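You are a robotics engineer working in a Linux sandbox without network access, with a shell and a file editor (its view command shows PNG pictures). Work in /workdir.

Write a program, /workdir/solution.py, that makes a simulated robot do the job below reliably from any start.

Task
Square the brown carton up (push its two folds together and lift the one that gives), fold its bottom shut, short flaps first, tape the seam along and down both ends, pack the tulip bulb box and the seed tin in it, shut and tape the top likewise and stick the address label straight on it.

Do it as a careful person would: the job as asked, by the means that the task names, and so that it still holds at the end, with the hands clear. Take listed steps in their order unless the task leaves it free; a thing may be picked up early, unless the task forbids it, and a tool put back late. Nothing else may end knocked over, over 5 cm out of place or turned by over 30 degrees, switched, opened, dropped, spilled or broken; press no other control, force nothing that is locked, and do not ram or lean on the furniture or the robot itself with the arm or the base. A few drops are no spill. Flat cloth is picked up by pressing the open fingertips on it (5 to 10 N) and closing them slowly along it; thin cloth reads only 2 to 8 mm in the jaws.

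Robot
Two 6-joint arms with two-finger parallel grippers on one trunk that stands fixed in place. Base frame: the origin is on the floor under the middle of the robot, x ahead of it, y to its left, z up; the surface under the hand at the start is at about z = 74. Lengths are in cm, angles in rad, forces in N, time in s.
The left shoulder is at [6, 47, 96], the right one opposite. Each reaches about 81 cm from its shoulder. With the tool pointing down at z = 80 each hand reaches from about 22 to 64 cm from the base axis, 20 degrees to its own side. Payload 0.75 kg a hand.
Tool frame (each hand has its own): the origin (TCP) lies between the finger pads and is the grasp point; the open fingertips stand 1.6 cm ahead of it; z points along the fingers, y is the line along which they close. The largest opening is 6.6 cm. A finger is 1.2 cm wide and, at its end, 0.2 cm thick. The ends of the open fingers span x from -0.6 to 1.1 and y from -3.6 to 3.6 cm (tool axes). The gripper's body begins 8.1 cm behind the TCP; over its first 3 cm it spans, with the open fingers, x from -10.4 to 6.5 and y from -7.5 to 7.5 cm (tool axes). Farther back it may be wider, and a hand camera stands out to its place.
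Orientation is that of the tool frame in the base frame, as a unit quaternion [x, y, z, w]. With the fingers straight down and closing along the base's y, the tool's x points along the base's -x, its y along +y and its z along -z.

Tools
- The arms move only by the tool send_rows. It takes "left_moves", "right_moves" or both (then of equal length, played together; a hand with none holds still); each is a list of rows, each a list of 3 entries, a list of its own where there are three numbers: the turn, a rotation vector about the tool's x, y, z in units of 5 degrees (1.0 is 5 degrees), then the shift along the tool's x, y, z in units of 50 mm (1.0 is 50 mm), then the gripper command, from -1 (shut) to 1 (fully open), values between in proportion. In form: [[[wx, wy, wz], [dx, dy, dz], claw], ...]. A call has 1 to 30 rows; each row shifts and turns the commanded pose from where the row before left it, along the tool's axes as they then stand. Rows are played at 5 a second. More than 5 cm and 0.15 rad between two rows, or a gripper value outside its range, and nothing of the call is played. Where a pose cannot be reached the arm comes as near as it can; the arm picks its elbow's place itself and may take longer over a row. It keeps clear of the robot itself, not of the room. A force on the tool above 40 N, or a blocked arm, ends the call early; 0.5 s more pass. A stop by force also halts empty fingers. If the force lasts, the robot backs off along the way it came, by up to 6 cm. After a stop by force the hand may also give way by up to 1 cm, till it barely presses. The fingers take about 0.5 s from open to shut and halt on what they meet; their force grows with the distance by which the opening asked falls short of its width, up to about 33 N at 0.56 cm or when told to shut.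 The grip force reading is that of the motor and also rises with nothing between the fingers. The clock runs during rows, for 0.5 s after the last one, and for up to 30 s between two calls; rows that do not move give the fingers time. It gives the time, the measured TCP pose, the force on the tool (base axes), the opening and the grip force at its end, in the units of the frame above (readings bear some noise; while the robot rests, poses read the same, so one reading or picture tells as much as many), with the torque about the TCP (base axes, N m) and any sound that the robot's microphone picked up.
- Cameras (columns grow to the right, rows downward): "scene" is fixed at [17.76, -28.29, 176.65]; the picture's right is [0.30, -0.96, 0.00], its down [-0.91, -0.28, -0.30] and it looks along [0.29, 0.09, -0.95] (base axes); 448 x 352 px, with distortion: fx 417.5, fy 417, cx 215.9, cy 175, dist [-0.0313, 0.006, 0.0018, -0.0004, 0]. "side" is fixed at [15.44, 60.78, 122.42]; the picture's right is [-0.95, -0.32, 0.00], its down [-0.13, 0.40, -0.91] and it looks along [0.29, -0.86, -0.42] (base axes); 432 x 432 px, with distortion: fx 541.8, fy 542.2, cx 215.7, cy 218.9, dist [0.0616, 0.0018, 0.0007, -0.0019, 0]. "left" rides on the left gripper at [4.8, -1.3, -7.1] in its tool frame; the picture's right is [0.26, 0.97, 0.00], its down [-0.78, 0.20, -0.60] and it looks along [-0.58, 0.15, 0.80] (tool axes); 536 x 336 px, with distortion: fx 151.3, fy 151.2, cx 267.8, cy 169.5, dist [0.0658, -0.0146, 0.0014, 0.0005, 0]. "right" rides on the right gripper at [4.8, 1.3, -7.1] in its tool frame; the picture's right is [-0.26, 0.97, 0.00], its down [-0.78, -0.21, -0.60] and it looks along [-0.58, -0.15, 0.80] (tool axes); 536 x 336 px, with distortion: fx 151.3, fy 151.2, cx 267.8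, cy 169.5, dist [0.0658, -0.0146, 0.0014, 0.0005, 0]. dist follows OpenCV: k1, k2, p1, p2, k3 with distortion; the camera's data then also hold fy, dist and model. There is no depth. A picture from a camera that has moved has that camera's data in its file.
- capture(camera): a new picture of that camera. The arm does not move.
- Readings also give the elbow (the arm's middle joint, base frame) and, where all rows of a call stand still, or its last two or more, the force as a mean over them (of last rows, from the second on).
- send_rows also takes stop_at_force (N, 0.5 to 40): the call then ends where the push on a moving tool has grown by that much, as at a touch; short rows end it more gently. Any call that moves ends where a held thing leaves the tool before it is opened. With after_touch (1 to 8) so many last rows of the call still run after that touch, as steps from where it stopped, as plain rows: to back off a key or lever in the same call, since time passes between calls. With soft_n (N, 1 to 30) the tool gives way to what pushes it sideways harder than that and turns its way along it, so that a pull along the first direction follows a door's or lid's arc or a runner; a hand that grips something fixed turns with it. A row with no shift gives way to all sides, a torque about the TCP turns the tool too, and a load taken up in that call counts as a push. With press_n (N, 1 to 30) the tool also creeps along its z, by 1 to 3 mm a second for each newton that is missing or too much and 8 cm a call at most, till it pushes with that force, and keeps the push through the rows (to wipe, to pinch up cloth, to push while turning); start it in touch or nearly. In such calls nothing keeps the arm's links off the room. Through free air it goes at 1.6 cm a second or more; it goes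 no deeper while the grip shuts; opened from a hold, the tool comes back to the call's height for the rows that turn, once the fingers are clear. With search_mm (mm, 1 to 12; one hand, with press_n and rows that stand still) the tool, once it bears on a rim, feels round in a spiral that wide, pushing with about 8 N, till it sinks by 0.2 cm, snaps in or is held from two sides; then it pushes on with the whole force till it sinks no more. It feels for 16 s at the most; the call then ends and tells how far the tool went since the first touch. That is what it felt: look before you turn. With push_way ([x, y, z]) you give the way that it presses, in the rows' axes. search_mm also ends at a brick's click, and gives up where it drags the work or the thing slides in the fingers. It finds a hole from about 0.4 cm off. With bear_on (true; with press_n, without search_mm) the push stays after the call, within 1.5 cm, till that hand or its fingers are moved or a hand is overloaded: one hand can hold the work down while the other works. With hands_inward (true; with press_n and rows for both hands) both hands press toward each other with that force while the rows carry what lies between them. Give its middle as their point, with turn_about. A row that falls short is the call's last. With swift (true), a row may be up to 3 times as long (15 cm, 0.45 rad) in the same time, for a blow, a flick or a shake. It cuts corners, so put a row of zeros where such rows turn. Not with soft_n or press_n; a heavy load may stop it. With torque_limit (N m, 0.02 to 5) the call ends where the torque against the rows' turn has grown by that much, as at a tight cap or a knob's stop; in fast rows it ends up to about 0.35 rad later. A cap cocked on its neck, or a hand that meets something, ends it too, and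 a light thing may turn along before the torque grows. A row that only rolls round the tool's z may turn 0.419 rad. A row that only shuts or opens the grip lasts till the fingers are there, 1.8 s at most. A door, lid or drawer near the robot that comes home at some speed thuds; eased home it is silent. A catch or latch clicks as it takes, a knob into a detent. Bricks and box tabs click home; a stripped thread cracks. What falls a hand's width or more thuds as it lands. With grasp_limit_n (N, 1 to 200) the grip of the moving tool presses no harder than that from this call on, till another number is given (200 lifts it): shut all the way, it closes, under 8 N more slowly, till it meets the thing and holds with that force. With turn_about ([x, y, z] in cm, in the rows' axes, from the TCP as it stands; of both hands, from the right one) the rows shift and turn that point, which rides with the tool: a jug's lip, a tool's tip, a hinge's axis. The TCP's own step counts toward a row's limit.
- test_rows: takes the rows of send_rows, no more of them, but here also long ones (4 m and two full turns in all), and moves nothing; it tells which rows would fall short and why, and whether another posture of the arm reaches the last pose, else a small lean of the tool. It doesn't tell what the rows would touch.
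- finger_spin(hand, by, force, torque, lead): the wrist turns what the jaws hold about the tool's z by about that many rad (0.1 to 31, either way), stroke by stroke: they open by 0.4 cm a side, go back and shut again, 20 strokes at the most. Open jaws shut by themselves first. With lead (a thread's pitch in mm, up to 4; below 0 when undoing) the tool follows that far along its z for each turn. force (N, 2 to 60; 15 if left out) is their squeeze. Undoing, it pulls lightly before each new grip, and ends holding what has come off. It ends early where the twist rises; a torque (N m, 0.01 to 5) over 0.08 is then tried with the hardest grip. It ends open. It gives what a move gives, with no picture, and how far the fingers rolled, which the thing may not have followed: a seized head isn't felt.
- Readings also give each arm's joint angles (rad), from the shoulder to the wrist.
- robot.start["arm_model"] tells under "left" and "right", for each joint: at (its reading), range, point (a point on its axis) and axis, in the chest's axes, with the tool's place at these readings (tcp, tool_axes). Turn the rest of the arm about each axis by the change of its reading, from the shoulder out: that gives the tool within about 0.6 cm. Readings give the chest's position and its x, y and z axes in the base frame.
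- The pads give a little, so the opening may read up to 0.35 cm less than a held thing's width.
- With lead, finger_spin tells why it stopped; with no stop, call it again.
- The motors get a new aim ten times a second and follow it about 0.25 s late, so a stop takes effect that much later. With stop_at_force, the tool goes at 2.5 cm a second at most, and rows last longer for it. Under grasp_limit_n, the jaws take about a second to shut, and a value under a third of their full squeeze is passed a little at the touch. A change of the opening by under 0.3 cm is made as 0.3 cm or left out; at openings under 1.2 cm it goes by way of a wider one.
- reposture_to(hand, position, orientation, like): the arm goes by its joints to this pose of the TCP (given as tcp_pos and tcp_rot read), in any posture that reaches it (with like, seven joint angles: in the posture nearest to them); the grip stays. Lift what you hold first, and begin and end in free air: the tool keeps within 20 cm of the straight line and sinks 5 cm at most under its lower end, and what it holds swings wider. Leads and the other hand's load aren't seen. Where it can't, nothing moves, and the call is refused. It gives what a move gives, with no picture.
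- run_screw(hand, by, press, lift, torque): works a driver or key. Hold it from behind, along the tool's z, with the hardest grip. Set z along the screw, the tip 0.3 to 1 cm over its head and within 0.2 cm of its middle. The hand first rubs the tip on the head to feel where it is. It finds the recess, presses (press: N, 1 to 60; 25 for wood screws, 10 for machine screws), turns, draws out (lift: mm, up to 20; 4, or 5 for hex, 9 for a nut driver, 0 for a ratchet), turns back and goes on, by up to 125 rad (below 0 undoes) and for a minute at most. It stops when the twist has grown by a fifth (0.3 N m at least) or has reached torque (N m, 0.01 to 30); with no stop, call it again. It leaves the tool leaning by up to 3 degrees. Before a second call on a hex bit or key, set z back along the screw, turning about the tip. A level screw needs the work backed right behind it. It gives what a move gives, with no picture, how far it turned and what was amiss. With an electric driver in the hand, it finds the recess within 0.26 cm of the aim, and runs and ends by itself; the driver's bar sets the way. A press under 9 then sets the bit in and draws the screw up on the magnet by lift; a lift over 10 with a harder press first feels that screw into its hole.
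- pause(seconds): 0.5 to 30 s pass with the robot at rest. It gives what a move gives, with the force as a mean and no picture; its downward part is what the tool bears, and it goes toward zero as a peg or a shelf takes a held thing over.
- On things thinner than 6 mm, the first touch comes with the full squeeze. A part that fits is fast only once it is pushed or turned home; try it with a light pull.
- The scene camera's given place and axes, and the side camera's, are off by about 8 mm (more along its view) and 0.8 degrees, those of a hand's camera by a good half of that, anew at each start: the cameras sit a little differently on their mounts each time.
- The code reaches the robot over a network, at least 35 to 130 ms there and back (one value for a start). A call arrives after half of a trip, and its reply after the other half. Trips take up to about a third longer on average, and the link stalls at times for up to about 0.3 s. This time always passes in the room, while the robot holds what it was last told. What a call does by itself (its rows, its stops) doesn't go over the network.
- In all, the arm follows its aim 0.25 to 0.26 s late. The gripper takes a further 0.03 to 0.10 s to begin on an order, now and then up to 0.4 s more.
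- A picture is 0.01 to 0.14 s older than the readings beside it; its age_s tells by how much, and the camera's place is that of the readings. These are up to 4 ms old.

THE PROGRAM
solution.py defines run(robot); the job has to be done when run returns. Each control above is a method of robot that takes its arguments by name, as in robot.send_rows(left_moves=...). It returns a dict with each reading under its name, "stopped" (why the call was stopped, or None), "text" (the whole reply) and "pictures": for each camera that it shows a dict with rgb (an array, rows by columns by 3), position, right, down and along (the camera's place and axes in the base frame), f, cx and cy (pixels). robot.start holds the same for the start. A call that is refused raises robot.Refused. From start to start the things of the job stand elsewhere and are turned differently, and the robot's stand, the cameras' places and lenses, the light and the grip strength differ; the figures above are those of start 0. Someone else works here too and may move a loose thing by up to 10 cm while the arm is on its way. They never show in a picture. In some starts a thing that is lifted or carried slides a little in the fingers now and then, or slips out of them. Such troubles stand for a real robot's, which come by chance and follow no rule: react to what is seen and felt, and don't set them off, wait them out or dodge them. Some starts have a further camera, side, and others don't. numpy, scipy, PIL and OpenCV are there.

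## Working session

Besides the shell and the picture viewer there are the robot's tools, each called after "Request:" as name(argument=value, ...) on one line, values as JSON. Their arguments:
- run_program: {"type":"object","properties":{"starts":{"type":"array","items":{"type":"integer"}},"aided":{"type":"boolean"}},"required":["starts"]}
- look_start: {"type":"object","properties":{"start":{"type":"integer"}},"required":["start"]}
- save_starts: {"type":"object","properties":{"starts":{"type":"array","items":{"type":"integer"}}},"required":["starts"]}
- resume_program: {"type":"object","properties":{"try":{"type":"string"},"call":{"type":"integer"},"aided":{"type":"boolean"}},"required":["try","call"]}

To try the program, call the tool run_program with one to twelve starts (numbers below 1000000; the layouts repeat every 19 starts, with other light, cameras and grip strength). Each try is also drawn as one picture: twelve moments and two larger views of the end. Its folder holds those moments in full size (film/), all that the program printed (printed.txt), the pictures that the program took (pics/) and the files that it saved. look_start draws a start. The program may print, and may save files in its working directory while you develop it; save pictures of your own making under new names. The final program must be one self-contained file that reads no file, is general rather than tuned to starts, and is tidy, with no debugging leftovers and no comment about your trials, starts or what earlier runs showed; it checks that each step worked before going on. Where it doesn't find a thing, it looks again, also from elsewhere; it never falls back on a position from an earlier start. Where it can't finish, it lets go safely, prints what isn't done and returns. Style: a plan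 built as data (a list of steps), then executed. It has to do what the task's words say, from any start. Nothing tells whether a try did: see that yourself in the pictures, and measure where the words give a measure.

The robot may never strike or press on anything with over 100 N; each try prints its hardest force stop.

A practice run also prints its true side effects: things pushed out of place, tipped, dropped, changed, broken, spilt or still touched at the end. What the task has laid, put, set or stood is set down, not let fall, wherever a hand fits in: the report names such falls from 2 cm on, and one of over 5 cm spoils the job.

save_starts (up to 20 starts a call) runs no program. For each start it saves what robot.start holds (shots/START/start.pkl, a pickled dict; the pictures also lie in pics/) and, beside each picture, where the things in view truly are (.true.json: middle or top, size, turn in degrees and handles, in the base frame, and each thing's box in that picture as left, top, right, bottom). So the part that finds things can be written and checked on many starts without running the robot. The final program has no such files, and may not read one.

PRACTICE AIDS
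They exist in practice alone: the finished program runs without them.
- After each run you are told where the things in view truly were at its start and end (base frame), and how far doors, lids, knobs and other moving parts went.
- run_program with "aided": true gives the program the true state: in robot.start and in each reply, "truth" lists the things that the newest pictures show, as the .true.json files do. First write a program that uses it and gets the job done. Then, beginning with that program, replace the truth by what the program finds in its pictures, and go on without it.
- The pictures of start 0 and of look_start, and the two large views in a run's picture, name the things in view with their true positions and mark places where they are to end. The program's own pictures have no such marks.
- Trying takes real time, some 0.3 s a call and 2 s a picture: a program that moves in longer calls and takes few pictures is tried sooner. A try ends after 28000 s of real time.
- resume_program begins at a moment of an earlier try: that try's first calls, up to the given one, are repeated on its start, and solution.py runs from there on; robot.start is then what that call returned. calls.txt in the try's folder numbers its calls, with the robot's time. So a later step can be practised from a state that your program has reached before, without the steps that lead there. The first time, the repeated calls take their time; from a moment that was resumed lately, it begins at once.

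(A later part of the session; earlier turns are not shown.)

```bash
cd /workdir && cat src/20_rig.py src/85_steps.py
```

```text
# ---------------------------------------------------------------- moving the arms

PARK = {"left": vec(-0.35, -0.85, 2.25, 0, 1.55, -0.35), "right": vec(-0.8, -0.75, 2.15, 0, 1.55, -0.8)}


def grip_for(width):
    return width / 3.3 - 1


class Arm:
    """One arm: what calibration found out about it, and what it was last told."""

    def __init__(self, hand, reading):
        self.hand = hand
        self.offset = np.zeros(6)  # true joint angles less their readings
        self.base = np.zeros(3)  # shift of the whole arm
        self.mount = np.zeros(6)  # shift and turn of its camera, in the camera's axes
        self.grip = 1.0
        self.push = np.zeros(3)  # force that the tool is to exert
        self.adrift = True  # in a posture that straight moves may not get out of
        self.bear()
        self.restart(reading)

    def bear(self, weight=0, centre=0 * Z, lever=0 * Z):
        """Note what the hand holds: its weight, and where that and the push act in the tool's frame."""
        self.weight, self.centre, self.lever = weight, centre, lever

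    def restart(self, reading):
        """Take up from where the arm has come to rest."""
        self.read(reading)
        self.goal, self.sent = self.q.copy(), forward(self.hand, self.q)
        self.drag, self.trim = np.zeros(6), np.zeros(6)
        self.unsure = True  # of the pose that the robot counts its rows from

    def read(self, reading):
        self.q = np.delete(reading[self.hand + "_joint angles"], 2) * JOINT_SIGN[self.hand]
        self.force, self.moment = vec(*reading[self.hand + "_ft_force"]), 100 * vec(*reading[self.hand + "_moment"])
        self.width, self.squeeze = reading[self.hand + "_gripper_width"], reading[self.hand + "_finger_force"]

    def true(self, q):
        return shifted(forward(self.hand, q + self.offset), self.base)

    @property
    def pose(self):
        return self.true(self.q)

    @property
    def target(self):
        return self.true(self.goal)

    @property
    def parked(self):
        return np.abs(self.goal - PARK[self.hand]).max() < 0.05

    def solve(self, pose, near):
        q = inverse(self.hand, shifted(pose, -self.base), near + self.offset)
        return None if q is None else q - self.offset

    def leeway(self, q, path):
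        """The least room to the joint limits along a path begun in posture q."""
        least = room(q)
        for a, b in zip(path, path[1:]):
            count = int(max(vec(*gap(a, b)) / (3, 0.1))) + 1
            for i in range(1, count + 1):
                before, q = q, self.solve(between(a, b, i / count), q)
                if q is None:
                    return -9.0
                least = min(least, room(q), 0.6 - np.abs(q - before).max())
        return least

    def posture(self, path):
        """The leeway and joint angles of the best posture to begin a path in."""
        options = [q - self.offset for q in postures(self.hand, shifted(path[0], -self.base))]
        rated = [(self.leeway(q, path), q) for q in options]
        return max(rated, key=lambda r: min(r[0], 0.15) - 0.01 * np.abs(r[1] - self.goal).sum(), default=(-9.0, None))

    def capped(self, push):
        """As much of a push as the soft arm can exert without counting as blocked."""
        lever, lag = jacobian(self.hand, self.goal)[:3], (self.target.p - self.pose.p) @ unit(push)
        return push * np.clip((4.6 - lag) / norm(lever @ (lever.T @ push / 100 / STIFFNESS)), 0, 1)

    def order(self, goal):
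        """The pose to command so that the joints get to goal, given friction and the push."""
        self.drag = np.clip(self.drag + (goal - self.goal) / FRICTION.clip(rad(0.2)), -1, 1)
        self.goal = goal
        p, R = forward(self.hand, goal)
        wrench = sum(np.r_[force, skew(R @ at) @ force] for force, at in ((self.push, self.lever), (self.weight * Z, self.centre)))
        levers = jacobian(self.hand, goal)
        q = goal - SAG + FRICTION * self.drag + self.trim + levers.T @ wrench / 100 / STIFFNESS
        if q[1] > JOINT_HIGH[1]:  # the elbow lowers the hand where the shoulder cannot
            q[2] += (q[1] - JOINT_HIGH[1]) * levers[2, 1] / levers[2, 2]
        return forward(self.hand, np.clip(q, JOINT_LOW + 0.005, JOINT_HIGH - 0.005))

    def row(self, pose, grip):
        before = self.sent
        self.sent = pose = between(before, pose, 1 / max(1, *vec(*gap(before, pose)) / (4.95, 0.149)))
        spin, shift = rotvec(before.R.T @ pose.R), before.R.T @ (pose.p - before.p)
        return [(spin / rad(5)).tolist(), (shift / 5).tolist(), float(np.clip(grip, -1, 1))]


class Rig:
    """Moves both arms through true poses."""

    def __init__(self, robot):
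        self.robot = robot
        self.arms = {hand: Arm(hand, robot.start) for hand in HANDS}
        self.left, self.right = self.arms.values()
        self.heard, self.moves = "", 0

    def note(self, reading, hands):
        """Take in a reply. A stop makes the measured pose the commanded one, also for a resting hand."""
        self.moves += 1
        self.heard += " ".join(re.findall(r"heard: (.*)", reading["text"])) + " "
        resting = {hand: forward(hand, arm.q) for hand, arm in self.arms.items() if hand not in hands}
        for arm in self.arms.values():
            arm.read(reading)
        if reading["stopped"]:
            for hand in hands:
                self.arms[hand].restart(reading)
            for hand, pose in resting.items():
                self.arms[hand].sent, self.arms[hand].unsure = pose, True
                self.stay(hand)
            raise Stopped(reading["stopped"])

    def send(self, orders, **options):
        """Command equally long lists of (pose, grip); take up again after a row that fell a little short."""
        done, count, misses = 0, min(map(len, orders.values())), 0
        while done < count:
            batch = {hand: orders[hand][done:done + 30] for hand in orders}
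            moves = {hand + "_moves": [self.arms[hand].row(*order) for order in batch[hand]] for hand in batch}
            reading = self.robot.send_rows(**moves, **options)
            self.note(reading, batch)
            short = re.findall(r"(left|right) hand out of reach.*?row (\d+)", reading["text"])
            played = min([int(row) for _, row in short] + [30, count - done])
            for hand in batch if short else ():
                self.arms[hand].sent = batch[hand][played - 1][0]
            for hand, _ in short:
                self.arms[hand].sent, self.arms[hand].adrift = forward(hand, self.arms[hand].q), True
            done, misses = done + played, misses + bool(short)
            if misses > 4 or any(gap(self.arms[hand].sent, batch[hand][played - 1][0])[0] > 4 for hand, _ in short):
                for arm in map(self.arms.get, batch):
                    arm.goal = arm.q.copy()
                raise Stopped(f"the {short[0][0]} hand fell short")

    def play(self, tracks, hold=0, push=None, grip=None, **options):
        """Play equally long lists of joint angles, changing over to the given pushes and grips on the way."""
        arms = [self.arms[hand] for hand in tracks]
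        orders, count = {arm.hand: [(arm.sent, arm.grip)] for arm in arms}, len(tracks[arms[0].hand])
        for i in range(count):
            for arm in arms:
                arm.push = arm.push + ((push or {}).get(arm.hand, arm.push) - arm.push) / (count - i)
                arm.grip = arm.grip + ((grip or {}).get(arm.hand, arm.grip) - arm.grip) / (count - i)
            stride = max(np.abs(tracks[arm.hand][i] - arm.goal).max() for arm in arms)
            legs = [(orders[arm.hand][-1][0], arm.order(tracks[arm.hand][i])) for arm in arms]
            parts = int(max(stride / 0.25, *[max(vec(*gap(*leg)) / (4.9, 0.147)) for leg in legs])) + 1
            for arm, leg in zip(arms, legs):
                orders[arm.hand] += [(between(*leg, (k + 1) / parts), arm.grip) for k in range(parts)]
        self.send({hand: rows[1:] + rows[-1:] * hold for hand, rows in orders.items()}, **options)

    def move(self, step=3.0, swing=0.11, left=None, right=None, **options):
        """Go straight through a pose or list of poses, by step cm and swing rad a row at most."""
        paths = {hand: [self.arms[hand].target] + ([path] if isinstance(path, Pose) else list(path))
                 for hand, path in zip(HANDS, (left, right)) if path is not None}
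        tracks = {hand: [self.arms[hand].goal] for hand in paths}
        for i in range(min(map(len, paths.values())) - 1):
            count = int(max(max(vec(*gap(*path[i:i + 2])) / (step, swing)) for path in paths.values()) + 0.999)
            for hand, path in paths.items():
                for k in range(max(count, 1)):
                    q = self.arms[hand].solve(between(*path[i:i + 2], (k + 1) / max(count, 1)), tracks[hand][-1])
                    if room(q) < -0.16:
                        raise Trouble(f"the {hand} hand cannot reach {path[i + 1].p.round()}")
                    tracks[hand].append(q)
        self.play({hand: track[1:] for hand, track in tracks.items()}, **options)

    def swing(self, **goals):
        """Go by the joints to these angles."""
        tracks = {}
        for hand, q in goals.items():
            arm = self.arms[hand]
            arm.trim = np.zeros(6)
            if arm.adrift or q[4] * arm.goal[4] < 0:
                self.reposture(arm, q)
            else:
                tracks[hand] = (arm.goal, q)
        if tracks:
            count = 1
            for hand, (a, b) in tracks.items():
                way = [forward(hand, q) for q in np.linspace(a, b, 9)]
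                need = [8 * max(vec(*gap(*leg)) / (4.4, 0.135)) for leg in zip(way, way[1:])]
                count = max(count, int(max(*need, np.abs(b - a).max() / 0.2)) + 1)
            self.play({hand: np.linspace(a, b, count + 1)[1:] for hand, (a, b) in tracks.items()})

    def reposture(self, arm, q):
        """Have the robot find a way to these joint angles; where it finds none, go halfway with the wrist as it is."""
        for _ in range(4):
            goal, pose = arm.goal, arm.order(q)
            try:
                reading = self.robot.reposture_to(
                    hand=arm.hand, position=pose.p.tolist(), orientation=Rotation.from_matrix(pose.R).as_quat().tolist(),
                    like=np.insert(q * JOINT_SIGN[arm.hand], 2, 0).tolist())
            except self.robot.Refused:
                arm.goal = goal
                self.play({arm.hand: np.linspace(goal, raised(arm.hand, np.r_[(goal + q)[:3] / 2, goal[3:]], 110), 6)[1:]})
            else:
                arm.sent, arm.adrift, arm.unsure = pose, False, False
                return self.note(reading, [arm.hand])
        raise Trouble(f"the {arm.hand} arm cannot change its posture")

    def fly(self, **paths):
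        """Go by the joints to the first pose of each path, in a posture that can follow the rest."""
        goals = {}
        for hand, path in paths.items():
            path = [path] if isinstance(path, Pose) else list(path)
            leeway, goals[hand] = self.arms[hand].posture(path)
            if leeway < -0.16:
                raise Trouble(f"the {hand} hand cannot work at {path[0].p.round()}")
        self.vault(**goals)

    def vault(self, **goals):
        """Go to these joint angles by way of a safe height."""
        for stage in ({hand: raised(hand, self.arms[hand].goal) for hand in goals},
                      {hand: raised(hand, q) for hand, q in goals.items()}, goals):
            self.swing(**{hand: q for hand, q in stage.items() if np.abs(q - self.arms[hand].goal).max() > 0.03})

    def park(self, *hands):
        self.vault(**{hand: PARK[hand] for hand in hands or HANDS})
        for hand in hands or HANDS:
            if self.arms[hand].unsure:
                self.reposture(self.arms[hand], PARK[hand])

    def touch(self, hand, goal, force=5):
        """Feel the way toward goal; tell whether the tool met something."""
        try:
            self.move(step=0.25, stop_at_force=force, **{hand: goal})
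        except Stopped:
            return True
        return False

    def stay(self, *hands, rows=1, **options):
        self.play({hand: [self.arms[hand].goal] * rows for hand in hands}, **options)

    def press(self, rows=2, **pushes):
        self.stay(*pushes, rows=rows, push=pushes)

    def jaws(self, rows=3, limit=None, **grips):
        for hand, grip in grips.items():
            self.arms[hand].grip = grip
        self.stay(*grips, rows=rows, **({} if limit is None else {"grasp_limit_n": limit}))

    def settle(self, *hands, within=0.15, tries=3):
        """In free air, take out what friction has left of the last move."""
        for _ in range(tries):
            off = [hand for hand in hands if gap(self.arms[hand].pose, self.arms[hand].target)[0] > within]
            if not off:
                return
            for arm in map(self.arms.get, off):
                error = arm.goal - arm.q
                way = np.where(np.abs(error) > rad(0.08), np.sign(error), 0)
                arm.drag = np.where(way != 0, way, arm.drag)
                arm.trim = np.clip(arm.trim + 0.8 * error * np.abs(way), -rad(1.5), rad(1.5))
            self.stay(*off, rows=2)


# ---------------------------------------------------------------- the steps and their checks

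def calibrate(job):
    job.rig.park()
    views = job.eyes.survey("left") + job.eyes.survey("right")
    expect(len(views) > 5, "the hand cameras did not make out the table")
    misfit = job.eyes.calibrate(views)
    job.trace("misfit", misfit)
    for hand in HANDS:
        expect(sum(view[0] == hand and m < 60 for view, m in zip(views, misfit)) > 3, f"the {hand} views disagree")


def take_stock(job):
    job.find_label()
    job.find_table()
    job.find_gun()
    job.find_lying_carton()
    for item in (TULIPS, TIN):
        job.find_item(item)
    job.places = {"gun": job.gun, "flat": lying_place(job),
                  "bottom": standing_place(job, ON_FLAPS, standing_needs(ON_FLAPS), 67.5, 12),
                  "packing": standing_place(job, ON_BOTTOM, standing_needs(ON_BOTTOM)[:1], 59, 24),
                  "top": standing_place(job, ON_BOTTOM, standing_needs(ON_BOTTOM), 66.5, 12)}
    job.trace("places")


def clear_way(job, item):
    room = working_room(job)
    if item_strain(job, item, job.find_item(item), room) > 0.1:
        move_item(job, item, waiting_place(job, item, room))
        expect(item_strain(job, item, job.find_item(item), room) < 1, f"the {item.name} is still in the way")


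def place_carton(job):
    def off():
        return max(norm(job.flat.at(s) - goal.at(s)) for s in (0, FLAT))

    def good():
        return off() < 1.5 or off() < 4 and lying_strain(job, job.flat) < lying_strain(job, goal) + 1 + 2 * job.attempt

    goal = job.places["flat"]
    job.find_lying_carton()
    if not good():
        slide_carton(job, goal)
        job.find_lying_carton()
        expect(good(), "the flat carton did not come along")


def open_carton(job):
    job.find_lying_carton()
    if job.angle < 12:
        place_carton(job)
        crack_carton(job, 24 + 3 * min(job.attempt, 3), (0.32, 0.38, 0.26, 0.45)[job.attempt % 4])
        job.find_lying_carton()
    expect(job.angle >= 12, "the fold did not give")


def square_carton(job):
    job.find_lying_carton()
    overbend_carton(job, best_shift(job, job.flat, lying_needs()[-1], pinch_needs(85))[1])
    job.find_lying_carton()
    expect(72 < job.angle < 105, "the carton is not square")


def raise_carton(job):
    job.find_lying_carton()
    goal, top = job.places["bottom"], top_wall(job.flat, job.angle)

    def dislike(way):
        leeway = job.rig.right.posture(to_near_flap(top, *way) + standing_up(top, goal, *way))[0]
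        return needs[way].strain(job, job.flat) + way[0] / 10 + abs(way[1]) / 50 + shortfall(20 * (leeway - 0.1))

    needs = pinch_needs(job.angle)
    way = sorted(needs, key=dislike)[job.attempt]
    job.trace("pinch", way, dislike(way))
    stand_carton(job, goal, *way)
    job.find_box(job.box, OPEN)


def bring_carton(job, stage, within=2):
    """Shift the carton till it stands at its place for a stage, or nearly."""
    goal = job.places[stage]
    for attempt in range(5):
        job.find_box(job.box, job.flaps)
        (along, aside, _), turned = job.box.local(goal.p), abs(goal.yaw - job.box.yaw)
        if max(np.hypot(along, aside), turned / 3) < within + max(attempt - 2, 0):
            return
        expect(attempt < 4, "the carton did not come along")
        if job.flaps != SHUT and stage == "bottom":
            tow_carton(job, goal)
        elif job.flaps != SHUT and max(abs(along), turned / 3) < min(abs(aside), 3):
            tow_carton(job, job.box.moved(t=aside))
        else:
            shift_carton(job, goal)


def fold_short_flaps(job, stage):
    bring_carton(job, stage, 3)
    crease_short_flaps(job)
    job.rig.park()
    job.find_box(job.box, CREASED)


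def fold_first_long_flap(job, stage):
    bring_carton(job, stage, 3.5)
    if job.flaps == AJAR:
        catch_far_flap(job)
    else:
        pin_short_flaps(job)
        job.trace("box")
        fold_far_flap(job)
    job.trace("box")


def fold_second_long_flap(job):
    holding, job.holding, job.flaps = job.holding, None, AJAR
    if holding != across_seam:
        fold_near_flap(job, 0 if holding else 6)
        job.trace("box")
        hand_over_flaps(job)
        job.rig.park("right")
    job.find_box(job.box, SHUT, lookouts=())
    job.holding = across_seam


def fetch_gun(job):
    job.find_box(job.box, SHUT, lookouts=())
    job.find_gun()
    take_gun(job)


def tape_seam(job):
    rig, strip = job.rig, Strip(job)
    strip.start()
    strip.run_along()
    strip.finish()
    rig.move(left=[shifted(rig.left.target, by) for by in (3 * Z, job.box.way(-10, 8, 14))], push={"left": 0 * Z})
    job.holding = None
    rig.park("left")


def put_gun_back(job):
    def at_home():
        job.find_gun()
        return job.gun_roll == 0 and norm(job.gun.at(9) - home.at(9)) < 4 and abs(wrap(job.gun.yaw - home.yaw)) < 25

    home = job.places["gun"]
    if not job.held and not at_home():
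        job.rig.left.grip = 1
        job.rig.fly(left=shifted(across_seam(job.box), 3 * Z))
        take_gun(job)
        job.rig.park("left")
    if job.held:
        return_gun(job)
    expect(at_home(), "the tape gun is out of place")
    job.find_box(job.box, SHUT)


def turn_carton(job):
    bring_carton(job, "bottom", 3.5 - 2.5 * job.attempt)
    turn_over(job)
    job.find_box(job.box, OPEN)


def pack_item(job, item):
    def contents():
        return job.cover("card", job.box.moved(z=-3), LONG - 0.5, WIDE - 0.5)[1]

    def inside():
        job.find_box(job.box, OPEN)
        return (contents() > job.filled + item.length * item.width / 2.2
                or box_block(job.box).distance(job.find_item(item).p, level=True) < 0)

    if not inside():
        pack(job, item)
        expect(inside(), f"the {item.name} is not in the carton")
    job.filled = contents()


def clear_feeder(job):
    job.find_label()
    job.places["labelling"] = labelling_place(job)
    job.trace("az", job.box.local(job.places["labelling"].p), job.places["labelling"].yaw - job.box.yaw)
    bring_carton(job, "labelling", 1.8)


def fetch_label(job):
    job.find_label()
    grips = label_grips(job)
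    take_label(job, *min(grips, key=lambda grip: label_strain(job.box, *grips[grip])))
    job.trace("az", job.label_grip, label_strain(job.box, *grips[job.label_grip]), grips[job.label_grip][1], 10 * job.rig.left.posture([at_label(job.box.moved(t=LABEL_SIDE), job.label_grip[0], 0, 0.6, 26)])[0])
    ahead = Place(tip_of(job.rig.left.pose), job.box.yaw).moved(4, 0, -2)
    expect(job.cover("metal", ahead, 3, 4)[0] > 8, "the label is not in the fingers")


def label_carton(job):
    stick_label(job)
    job.find_box(job.box, SHUT)
    label, _ = job.find("label", lambda picture: locate([picture], label_shape, job.box.moved(t=LABEL_SIDE)), 0.5)
    expect(abs(label.yaw - job.box.yaw) < 10, "the label is not straight")


Step = namedtuple("Step", "what action details tries back", defaults=((), 1, 0))  # back: steps to repeat before a new try

PLAN = [
    Step("calibrate the arms", calibrate, tries=2),
    Step("find the things", take_stock, tries=2),
    Step("stand the tulip bulb box out of the way", clear_way, (TULIPS,), 4),
    Step("stand the seed tin out of the way", clear_way, (TIN,), 4),
    Step("slide the flat carton to where there is room", place_carton, tries=4),
    Step("push the folds together and lift one", open_carton, tries=8),
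    Step("square the carton up", square_carton, tries=3),
    Step("stand the carton bottom up", raise_carton, tries=3),
    Step("fold the bottom's short flaps", fold_short_flaps, ("bottom",), 2),
    Step("fold the bottom's far long flap", fold_first_long_flap, ("bottom",), 4),
    Step("fold the bottom's near long flap", fold_second_long_flap, tries=3, back=1),
    Step("take the tape gun", fetch_gun, tries=4),
    Step("tape the bottom", tape_seam, tries=3, back=2),
    Step("put the tape gun back", put_gun_back, tries=4),
    Step("turn the carton over", turn_carton, tries=2),
    Step("pack the tulip bulb box", pack_item, (TULIPS,), 3),
    Step("pack the seed tin", pack_item, (TIN,), 3),
    Step("slide the carton to where both arms reach it", bring_carton, ("top",), 2),
    Step("fold the top's short flaps", fold_short_flaps, ("top",), 2),
    Step("fold the top's far long flap", fold_first_long_flap, ("top",), 4),
    Step("fold the top's near long flap", fold_second_long_flap, tries=3, back=1),
    Step("take the tape gun again", fetch_gun, tries=4),
    Step("tape the top", tape_seam, tries=3, back=2),
    Step("put the tape gun back again", put_gun_back, tries=4),
    Step("make room at the label feeder", clear_feeder, tries=2),
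    Step("peel the label off the feeder", fetch_label, tries=3),
    Step("stick the label on", label_carton),
]


def back_off(rig, arm):
    """Take the load off the fingers, whether they squeeze or spread, and draw them back."""
    if arm.grip < grip_for(arm.width - 0.15):
        rig.jaws(**{arm.hand: 1})
    elif grip_for(arm.width) < arm.grip < 1:
        rig.jaws(**{arm.hand: grip_for(arm.width / 2)})
    back = shifted(arm.target, 2 * Z - 5 * arm.target.R[:, 2])
    if not arm.parked and arm.leeway(arm.goal, [arm.target, back]) > 0:
        rig.move(**{arm.hand: back}, step=1.5)


def let_go(job, hands):
    """Stop pushing, lay the gun down and take the hands clear; tell whether that worked."""
    rig = job.rig
    for _ in range(3):
        try:
            if job.held and rig.right.width > 1.5:
                return_gun(job)
            job.held = None
            rig.right.bear()
            rig.play({hand: [rig.arms[hand].q] * 3 for hand in hands}, push=dict.fromkeys(hands, 0 * Z))
            for hand in hands:
                back_off(rig, rig.arms[hand])
            rig.park(*hands)
            return True
        except (Trouble, rig.robot.Refused) as trouble:
            print(f"Trouble with letting go: {trouble}")
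    return False


def carry_out(job, plan, done=0):
    """Work through the plan; give the number of steps done."""
    failures = [0] * len(plan)
    while done < len(plan):
        step, job.attempt = plan[done], failures[done]
        job.trace("step", done)
        try:
            step.action(job, *step.details)
            done += 1
        except (Trouble, ValueError, job.rig.robot.Refused) as trouble:
            print(f"Trouble with '{step.what}': {trouble}")
            failures[done] += 1
            if not let_go(job, HANDS[bool(job.holding):]) or failures[done] == step.tries:
                let_go(job, HANDS)
                break
            done -= step.back
    return done


def run(robot):
    done = carry_out(Job(robot), PLAN)
    if done < len(PLAN):
        print("Not done:", "; ".join(step.what for step in PLAN[done:]))
    else:
        print("The carton is packed, taped and labelled.")
```

```bash
cd /workdir && cat src/80_plan.py src/70_pack.py
```

```text
# ---------------------------------------------------------------- finding room for each stage

HAND_BODY = np.vstack([cuboid((-1.3, 1.3), np.linspace(-7.5, 7.5, 5), (-9.8, -7.5)),
                       cuboid((-10.6, -6), (-2.3, 0, 2.3), (-14, -10)),
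                       cuboid(6.5, (-2, 2), -8.3), cuboid(5.3, (-2, 2), -7.2),
                       cuboid((-2.5, 2.5), (-3, 3), (-22, -18, -14))])


def hand_points(poses, width=6.6):
    fingers = [cuboid(both_ways(0.6 + 0.28 * back), both_ways(width / 2 + 0.2 + 0.33 * back), FINGERTIP - back)
               for back in (0, 3, 6)]
    return np.vstack([np.vstack([HAND_BODY, *fingers]) @ pose.R.T + pose.p for pose in poses])


def sheet(s, t, z):
    """Points all over a level rectangle with these ends."""
    return cuboid(*[np.linspace(*ends, int((ends[1] - ends[0]) / 3.5) + 2) for ends in (s, t)], z)


def shortfall(*margins):
    return sum(min(margin, 0) ** 2 for margin in margins)


class Need:
    """What a stage needs, in the carton's frame: free room, table underfoot, and hands in reach."""

    def __init__(self, room, feet=None, width=6.6, taping=False, **poses):
        self.room = np.vstack([room, *[hand_points(path, width) for path in poses.values()]])
        self.feet, self.taping, self.poses = feet, taping, poses

    def strain(self, job, place):
        points = place.world(self.room) + Z
        points = points[points[:, 2] < TABLE + 16]
        gaps = vec(*[block.distance(points).min(initial=9) for block in job.fixtures(not self.taping)])
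        margins = [*2 * (gaps - 1.5), *5 * (gaps - 0.9)]
        for hand, path in self.poses.items():
            path = [place.pose(pose) for pose in path]
            reach = [norm(pose.p - HAND * pose.R[:, 2] - SHOULDER[hand]) for pose in path]
            joints = vec(PARK[hand], *[q - job.rig.arms[hand].offset for pose in path for q in postures(hand, pose)])
            margins += [58.5 - max(reach), 5 * (60 - max(reach)), (min(reach) - 20) / 2,
                        15 * (np.abs(joints[:, 4]).min() - 0.25), 30 * (JOINT_HIGH[1] - 0.07 - joints[:, 1].max())]
        if self.feet is not None:
            margins.append(job.inland(place.world(self.feet)).min() / 2)
        return shortfall(*margins)


@cache
def lying_needs():
    """For sliding the flat carton, for cracking it, for raising its walls, and for leaning them over."""
    across = both_ways(HIGH + FLAP - 1)
    feet, body = cuboid((0, 2 * LONG), both_ways(HIGH + 4), 0), sheet((1, FLAT - 1), across, 0.5)
    leaning = np.vstack([sheet((-z, 2 * LONG), both_ways(HIGH + FLAP + 0.5), z) for z in (0, 4, 7.5, 11)])
    stops = [behind_left_fold(ORIGIN, s, 0, angle) for s, angle in product((-3, 0), (0, 100))]
    return (Need(body),
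            Need(body, feet, 0, left=[at_left_fold(ORIGIN, s, 0) for s in (1, -2)],
                 right=[at_right_fold(ORIGIN, 1, z) for z in (0, 10)]),
            Need(body, left=stops, right=[shifted(astride_fold(ORIGIN, 15, 0), 2.2 * X)]),
            Need(leaning, feet, left=stops, right=[astride_fold(ORIGIN, 135)]))


@cache
def pinch_needs(angle):
    """For each direction from which the right hand can pinch the near flap, the most level first."""
    top = top_wall(ORIGIN, angle)
    return {way: Need(top.p, right=to_near_flap(top, *way)[1:]) for way in product((13, 18, 23), (0, -15, -30))}


@cache
def standing_needs(level):
    """With the upper creases at level: for setting the carton down, for folding its flaps, and for taping them."""
    low, turned, slack = TABLE - level, *((0, 2) if level == ON_FLAPS else (180, 1))
    body = sheet(both_ways(LONG + slack), both_ways(WIDE + slack), (low + 2, low + 5))
    feet = cuboid(both_ways(LONG + 2 * slack - 4), both_ways(WIDE + 2 * slack - 4), 0)
    left, right = ([at_ends(ORIGIN.moved(z=-HIGH - 1.3 * cos(turned)), way * turned, 3, turned / 10, 15 * way)[hand] for way in (1, -1)]
                   for hand in HANDS)
    holds = [across_seam(ORIGIN), beside_seam(ORIGIN)]
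    stages = (-15, 3, -5), (-15, -5, 0), (13, -4.5, -90), (17, -3, -42)
    gun = np.vstack([drum(12.4, 2.5, (-2.5, 2.5), 5.5), cuboid((-6, 0, 6), (-1.2, 1.2), (-1.7, 1.7)),
                     cuboid((22, 24.7), (-4.5, 2), (-3, 0, 3))])
    return (Need(body, feet, left=left, right=right + [ORIGIN.tool(0, WIDE, 5, 90, 87, -90)] * (level == ON_FLAPS)),
            Need(Z, left=[at_short_flap(ORIGIN, -1, 100, -25, 25), at_far_flap(ORIGIN, 90), *holds]),
            Need(np.vstack([gun @ pose.R.T + pose.p for pose in (gun_over(ORIGIN, *stage) for stage in stages)]), taping=True,
                 right=[with_gun(held_pose(*HELD), ORIGIN, *stage) for stage in stages]))


def standing_place(job, level, needs, distance, slew):
    """A free place at about that distance from the left shoulder, with the seam pointing to it within slew."""
    rated = []
    for az, farther, yaw in product(range(-76, -51), (-6, -4.5, -3, -2, -1, 0, 1, 2), range(-slew, 13, 4)):
        place = Place((*(SHOULDER["left"] + (distance + farther) * heading(az))[:2], level), az + yaw)
        dislike = ((az + 61) / 10) ** 2 + (farther / (1.5 if farther > 0 else 4)) ** 2 + (1.2 * yaw / slew) ** 2
        rated.append((sum(need.strain(job, place) for need in needs) + dislike, place))
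    return min(rated, key=lambda r: r[0])[1]


def best_shift(job, flat, leaning, pinches):
    """The strain and the shift of the best place, right of flat, to lean the walls over and pinch the flap."""
    return min((leaning.strain(job, flat.moved(shift)) + shift / 15
                + min(need.strain(job, flat.moved(shift)) + (pitch - 13) / 10 for (pitch, _), need in pinches.items()), shift)
               for shift in (0, 4, 8, 12))


def opening_strain(job, flat):
    """How ill suited a place is for opening the carton; the right arm pushes hard only on a line near its shoulder."""
    _, cracking, raising, _ = lying_needs()
    return (cracking.strain(job, flat) + raising.strain(job, flat)
            + shortfall((18 - abs(flat.yaw + 88)) / 4, (40 + flat.local(SHOULDER["right"])[1]) / 3))


def lying_strain(job, flat):
    return opening_strain(job, flat) + best_shift(job, flat, lying_needs()[-1], pinch_needs(85))[0]


def lying_place(job):
    """Where to square the carton: where it lies, unless there is too little room or reach there."""
    start, sliding = job.flat, lying_needs()[0]

    def effort(place):
        return norm(place.at(FLAT / 2) - start.at(FLAT / 2)) / 10 + abs(place.yaw - start.yaw) / 8 + (place is not start)

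    places = [start] + [Place((x, y, TABLE), start.yaw + yaw) for x, y, yaw in
                        product(range(26, 51, 2), range(-18, 7, 2), range(-24, 25, 6))]
    places.sort(key=lambda place: effort(place) + opening_strain(job, place))
    return min(places[:60], key=lambda place: effort(place) + lying_strain(job, place)
               + sum(sliding.strain(job, start.toward(place, share)) for share in (0.3, 0.6)))


def label_grips(job):
    """For each azimuth and pitch of the left fingers at the label: the room that they need, and their drawback."""
    grips = {}
    for az, pitch in product((-20, -30, -10, -40), (12, 20, 28)):
        way = to_label(job, az, pitch)
        room = hand_points(way[1:5], 3.3)
        grips[az, pitch] = room, (abs(az + 20) / 20 + (pitch - 12) / 8 + shortfall(
            2 * (STAND.distance(room).min() - 0.7), 20 * (job.rig.left.posture(way)[0] - 0.1)))
    return grips


def label_strain(box, room, drawback):
    return drawback + shortfall(box_block(box).distance(room).min() - 1.5)


def labelling_place(job):
    """Where the shut carton leaves the left hand room at the feeder."""
    ends = at_ends(ORIGIN.moved(z=1.3 - HIGH), 180, 3, 18)
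    sliding = Need(sheet(both_ways(LONG), both_ways(WIDE), -5), cuboid(both_ways(LONG - 3), both_ways(WIDE - 3), 0),
                   left=[ends["left"]], right=[ends["right"]])
    laying = Need(Z, left=[at_label(ORIGIN.moved(t=LABEL_SIDE), -20, pitch=26)])
    grips = label_grips(job).values()

    def cost(place):
        way = norm(place.p - job.box.p)
        return (min(label_strain(place, *grip) for grip in grips) + laying.strain(job, place)
                + (way > 0) * (1 + way / 10 + sliding.strain(job, place)))

    return min((job.box.moved(yaw=by / 2).moved(way, yaw=by / 2) for way, by in [(0, 0), *product(range(3, 20, 2), range(-40, 11, 10))]), key=cost)


def working_room(job):
    """Points that the carton and the hands will sweep in the stages still to come before packing."""
    points = [job.places["bottom"].world(need.room) for need in standing_needs(ON_FLAPS)]
    points += [job.places["packing"].world(standing_needs(ON_BOTTOM)[0].room)]
    sliding, cracking, raising, leaning = lying_needs()
    flat = job.places["flat"]
    shift = best_shift(job, flat, leaning, pinch_needs(85))[1]
    points += [job.flat.toward(flat, share).world(sliding.room) for share in (0, 0.5)]
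    points += [flat.world(cracking.room), flat.world(raising.room), flat.moved(shift).world(leaning.room)]
    points = np.vstack(points)
    return points[points[:, 2] < TABLE + 11]


def item_strain(job, item, place, room, margin=0):
    """How badly an item at place is in the way, or out of easy reach."""
    reach = norm((place.p - SHOULDER["left"])[:2])
    beside = box_block(job.places["packing"]).distance(place.world(cuboid(0, both_ways(4 * item.oblong), 0)), level=True).min()
    return shortfall(item_block(item, place).distance(room).min() - 2 - margin, beside - 6.5 - margin, 57 - margin - reach, (reach - 24) / 2)


def footprint(item, place):
    return place.world(sheet(both_ways(item.length / 2), both_ways(item.width / 2), 1))


def crowding(points, blocks):
    return shortfall(*[2 * (block.distance(points, level=True).min() - 3) for block in blocks])


def waiting_places(job, item, room, blocks):
    """The best free places on the table for an item, each with its cost."""
    start, rated = job.items[item], []
    for x, y, yaw in product(range(20, 60, 2), range(0, 44, 2), range(-90, 90, 30) if item.oblong else [0]):
        place = Place((x, y, TABLE), start.yaw * item.oblong + yaw)
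        points = footprint(item, place)
        footing = job.inland(points).min() - 2
        if footing > -1:
            rated.append((item_strain(job, item, place, room, 1) + item_strain(job, item, place, room, 4) / 20
                          + norm(place.p - start.p) / 20 + abs(yaw) / 120 + shortfall(2 * footing) + crowding(points, blocks), place))
    return sorted(rated, key=lambda r: r[0])[:60]


def waiting_place(job, item, room):
    """Where an item can wait, leaving a place for the other one if that has to move as well."""
    other = TIN if item == TULIPS else TULIPS
    ours = waiting_places(job, item, room, [*job.fixtures(), item_block(other, job.items[other])])
    moves = item_strain(job, other, job.items[other], room) > 0.1
    theirs = [(cost, footprint(other, place)) for cost, place in waiting_places(job, other, room, job.fixtures())] if moves else []
    return min(ours, key=lambda r: r[0] + min(
        (cost + crowding(points, [item_block(item, r[1])]) for cost, points in theirs), default=0))[1]


# ---------------------------------------------------------------- turning over

def at_ends(axis, angle, off=0, steeper=0, lead=-10):
    """Both hands at the end walls, on the axis that the carton has been turned about by angle; the left one is ahead by lead."""
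    return {hand: tip(axis.at(side * (LONG + CARD / 2 + off)),
                      turn(axis.way(1), roll) @ aim(axis.yaw + 90 + 90 * side, pitch * cos(roll), 180))
            for hand, side, pitch, roll in (("left", -1, 15 + steeper, angle + lead), ("right", 1, 20 + steeper / 2, angle))}


def turn_over(job):
    """Squeeze the end walls between the open fingertips, level with the centre of mass, and roll both hands."""
    rig, goal = job.rig, job.places["packing"]
    start, end = job.box.moved(z=-HIGH - 1.3), goal.moved(z=-HIGH + 1.3)
    high = [Place((*place.p[:2], 98), place.yaw) for place in (start, end)]
    turning = [(high[0].toward(high[1], angle / 180), angle, 0, 0) for angle in range(0, 181, 20)]
    stages = [(start.moved(z=14), 0, 4, 0), (start, 0, 2, 0), (start, 0, 0, 0), *turning,
              *[(end.moved(z=z), 180, off, steeper) for z, off, steeper in ((6, 0, 0), (1.5, 0, 0), (0, 0, 0), (0, 2, 10), (18, 5, 10))]]

    def hands(way):
        return {hand: [at_ends(axis, way * angle, *more, 15 * way)[hand] for axis, angle, *more in stages] for hand in HANDS}

    def merit(paths):
        job.trace("az", [rig.arms[hand].posture(paths[hand])[0] for hand in HANDS], job.clearance(hand_points(paths["left"]), job.box), job.clearance(hand_points(paths["right"]), job.box))
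        return min(*[rig.arms[hand].posture(paths[hand])[0] for hand in HANDS], 0.07 * job.clearance(hand_points(paths["left"]), job.box))

    def go(first, last, squeeze=17, lift=0.5, **options):
        axis = stages[first][0]
        rig.move(**{hand: paths[hand][first:last] for hand in HANDS}, **options,
                 push={"left": axis.way(squeeze, 0, lift), "right": axis.way(-squeeze, 0, lift)})
        expect(norm(tip_of(rig.left.pose) - tip_of(rig.right.pose)) > 2 * LONG - 2, "the carton slid out of the hands")

    paths = max(map(hands, (1, -1)), key=merit)
    rig.left.grip = rig.right.grip = 1
    rig.fly(**paths)
    go(1, 2, 0, 0)
    rig.settle(*HANDS)
    go(2, 3, 0, 0, step=0.6)
    rig.press(rows=4, left=start.way(17), right=start.way(-17))
    go(3, 4, step=2)
    job.trace("box")
    go(4, 7)
    go(7, 10)
    go(10, -4, step=2)
    job.trace("box")
    go(-4, -3, step=0.6)
    go(-3, -2, lift=0, step=0.4, hold=1)
    rig.press(rows=3, left=0 * Z, right=0 * Z)
    go(-2, None, 0, 0, step=2)
    rig.park()
    job.box = goal


def tow_carton(job, goal):
    """Take the carton along by its near flap; till its bottom is taped, a squeeze would fold it up."""
    rig, start = job.rig, job.box
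    stages = (0, 10), (0, 2), (0, 2.8), (0.5, 2.8), (1, 2.8), (1, 1.9), (1, 10)
    path = best_way(rig.right, ([start.toward(goal, share).tool(0, -WIDE, z, 90, pitch, roll) for share, z in stages]
                                for pitch, roll in product((88, 75), (-90, 90))))
    rig.right.grip = 0.4
    rig.fly(right=path)
    rig.settle("right")
    rig.move(right=path[1], step=1.5)
    rig.jaws(rows=6, limit=200, right=-1)
    rig.move(right=path[2:-1], step=1, swing=0.05, hold=1)
    job.trace("box")
    rig.jaws(right=0)
    rig.move(right=path[-1])
    rig.park()
    job.box = goal


def shift_carton(job, goal):
    """Squeeze the end walls and take the carton to a place, just clear of the table."""
    rig, weight = job.rig, 1 + sum(item.weight for item, place in job.items.items() if place.p[2] > TABLE)
    start, end = (place.moved(z=1.3 - HIGH) for place in (job.box, goal))
    steeper = 0 if goal.p[2] == ON_FLAPS else 18

    def hands(*stages):
        return {hand: [at_ends(axis.moved(z=up), 180, off, steeper)[hand] for axis, up, off in stages] for hand in HANDS}

    rig.left.grip = rig.right.grip = 1
    rig.fly(**hands((start, 12, 3), (start, 0, 0), (end, 0, 0), (end, 12, 3)))
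    rig.move(**hands((start, 0, 2)))
    rig.settle(*HANDS, within=0.25)
    rig.move(step=0.8, **hands((start, 0, 0)))
    rig.press(rows=3, left=start.way(13), right=start.way(-13))
    for share, up in ((0, 1), (0.5, 1), (1, 1), (1, -0.1)):
        axis = start.toward(end, share)
        rig.move(step=1.2 if up > 0 else 0.4, hold=1, **hands((axis, up, 0)),
                 push={"left": axis.way(13, 0, up * weight / 2), "right": axis.way(-13, 0, up * weight / 2)})
    job.trace("box")
    rig.press(left=0 * Z, right=0 * Z)
    rig.move(**hands((end, 0, 3), (end, 12, 4)))
    rig.park()
    job.box = goal


# ---------------------------------------------------------------- carrying the tulip box and the tin

def best_way(arm, ways, onward=False, clear=lambda way: 9):
    """Of several paths, the first that keeps well off the joint limits and is clear, or else the best; onward: from where the arm is."""
    rated = []
    for way in ways:
        leeway = arm.leeway(arm.goal, [arm.target, *way]) if onward else arm.posture(way)[0]
        rated.append((min(leeway, 0.12 * (clear(way) - 1)), way))
        if rated[-1][0] > 0.12:
            break
    return max(rated, key=lambda r: r[0])[1]


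def over_item(item, place, up=0, tilt=0, lean=0):
    """The TCP pose at the top of an item that tilts toward the shoulder; the fingers also lean along the item."""
    R = turn(np.cross(heading(azimuth(place.p - SHOULDER["left"])), Z), tilt)
    return Pose(place.at(z=up) + (item.height - 0.02 * lean) * R[:, 2], R @ aim(place.yaw, 90 - lean))


def grasps(item, place):
    """The item's place, turned to each way in which the fingers can take it."""
    outward = azimuth(place.p - SHOULDER["left"])
    if item.oblong:
        return sorted((place, place.moved(yaw=180)), key=lambda turned: abs(wrap(turned.yaw - outward)))
    return [Place(place.p, outward + by) for by in (0, 45, -45, 90, -90, 135, -135)]


def carry(job, item, ways):
    """Take an item by its top along the best of ways(place): over it, at it, ..., just over its goal, at its goal."""
    rig, place = job.rig, job.items[item]
    path = best_way(rig.left, ways(place), clear=lambda way: job.clearance(hand_points(way[:2] + way[-1:] * (not job.box)), item))
    job.trace("az", job.clearance(hand_points(path[:2]), item))
    rig.left.grip = 1
    rig.fly(left=path)
    rig.move(left=shifted(path[1], 4 * Z))
    rig.settle("left")
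    job.confirm_item(item)
    rig.move(left=path[1], step=1)
    rig.jaws(rows=6, limit=15, left=-1)
    job.trace("item", item)
    if abs(rig.left.width - item.width) > 0.8:
        raise Trouble(f"the fingers missed the {item.name}")
    rig.move(left=path[2:-3], step=2.5, push={"left": item.weight * Z})
    rig.settle("left", within=0.25)
    rig.move(left=path[-3], step=1.5)
    for by in ((0, 0), (0.7, 0), (0.3, 0.8), (0.3, -0.8), (-0.7, 0)):  # a little aside where it comes to bear too high
        above, down = (shifted(pose, job.places["packing"].way(*by)) for pose in path[-2:])
        rig.move(left=above, step=1.5)
        rig.settle("left", within=0.25)
        rig.move(left=down, step=0.7, hold=1)
        job.trace("item", item)
        if rig.left.pose.p[2] < down.p[2] + 1:
            break
    rig.left.push, rig.left.trim = 0 * Z, np.zeros(6)
    rig.jaws(left=grip_for(item.width + 0.9))
    rig.move(left=path[:-5:-1][1:], step=2)
    rig.park()


def move_item(job, item, goal):
    """Stand an item elsewhere on the table."""
    def ways(place):
        for lean, start, turned in product((0, 12, 22, 32, 42), grasps(item, place), (0, 180)):
            if lean == 0 or abs(wrap(start.yaw - azimuth(place.p - SHOULDER["left"]))) < 90:
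                end = Place(goal.p, start.yaw + wrap(goal.yaw - start.yaw, 180) * item.oblong + turned)
                yield [over_item(item, at, up, lean=lean) for at, up in (
                    (start, 8), (start, -0.2), (start, 9.5), (start.toward(end, 0.5), 10),
                    (end, 9.5), (end, 6), (end, 1.5), (end, -0.2))]

    carry(job, item, ways)
    job.items[item] = goal


def pack(job, item):
    """Stand an item in the carton, with the hand turned so that its rail passes between the flaps."""
    box, floor = job.box, -2 * HIGH + 1.5 * CARD
    spot, turned, tilt, lean = item.stowage

    def ways(place):
        for start, yaw in product(grasps(item, place), (turned, -turned)):
            t = 8.6 * sin(lean) * sin(yaw)
            inside = [over_item(item, box.moved(s, t, floor, yaw), *stage, lean) for s, *stage in (
                (-3.5, 19.5, 12 + lean / 2), (min(spot - 0.7, -2), 9, 7), (spot, 3.2, tilt), (spot, 0, tilt))]
            yield [over_item(item, start, *stage, lean) for stage in ((8, 0), (-0.2, 0), (8, 2), (19.5, 12))] + inside

    carry(job, item, ways)
    job.items[item] = box.moved(spot, 0, floor, turned)
```

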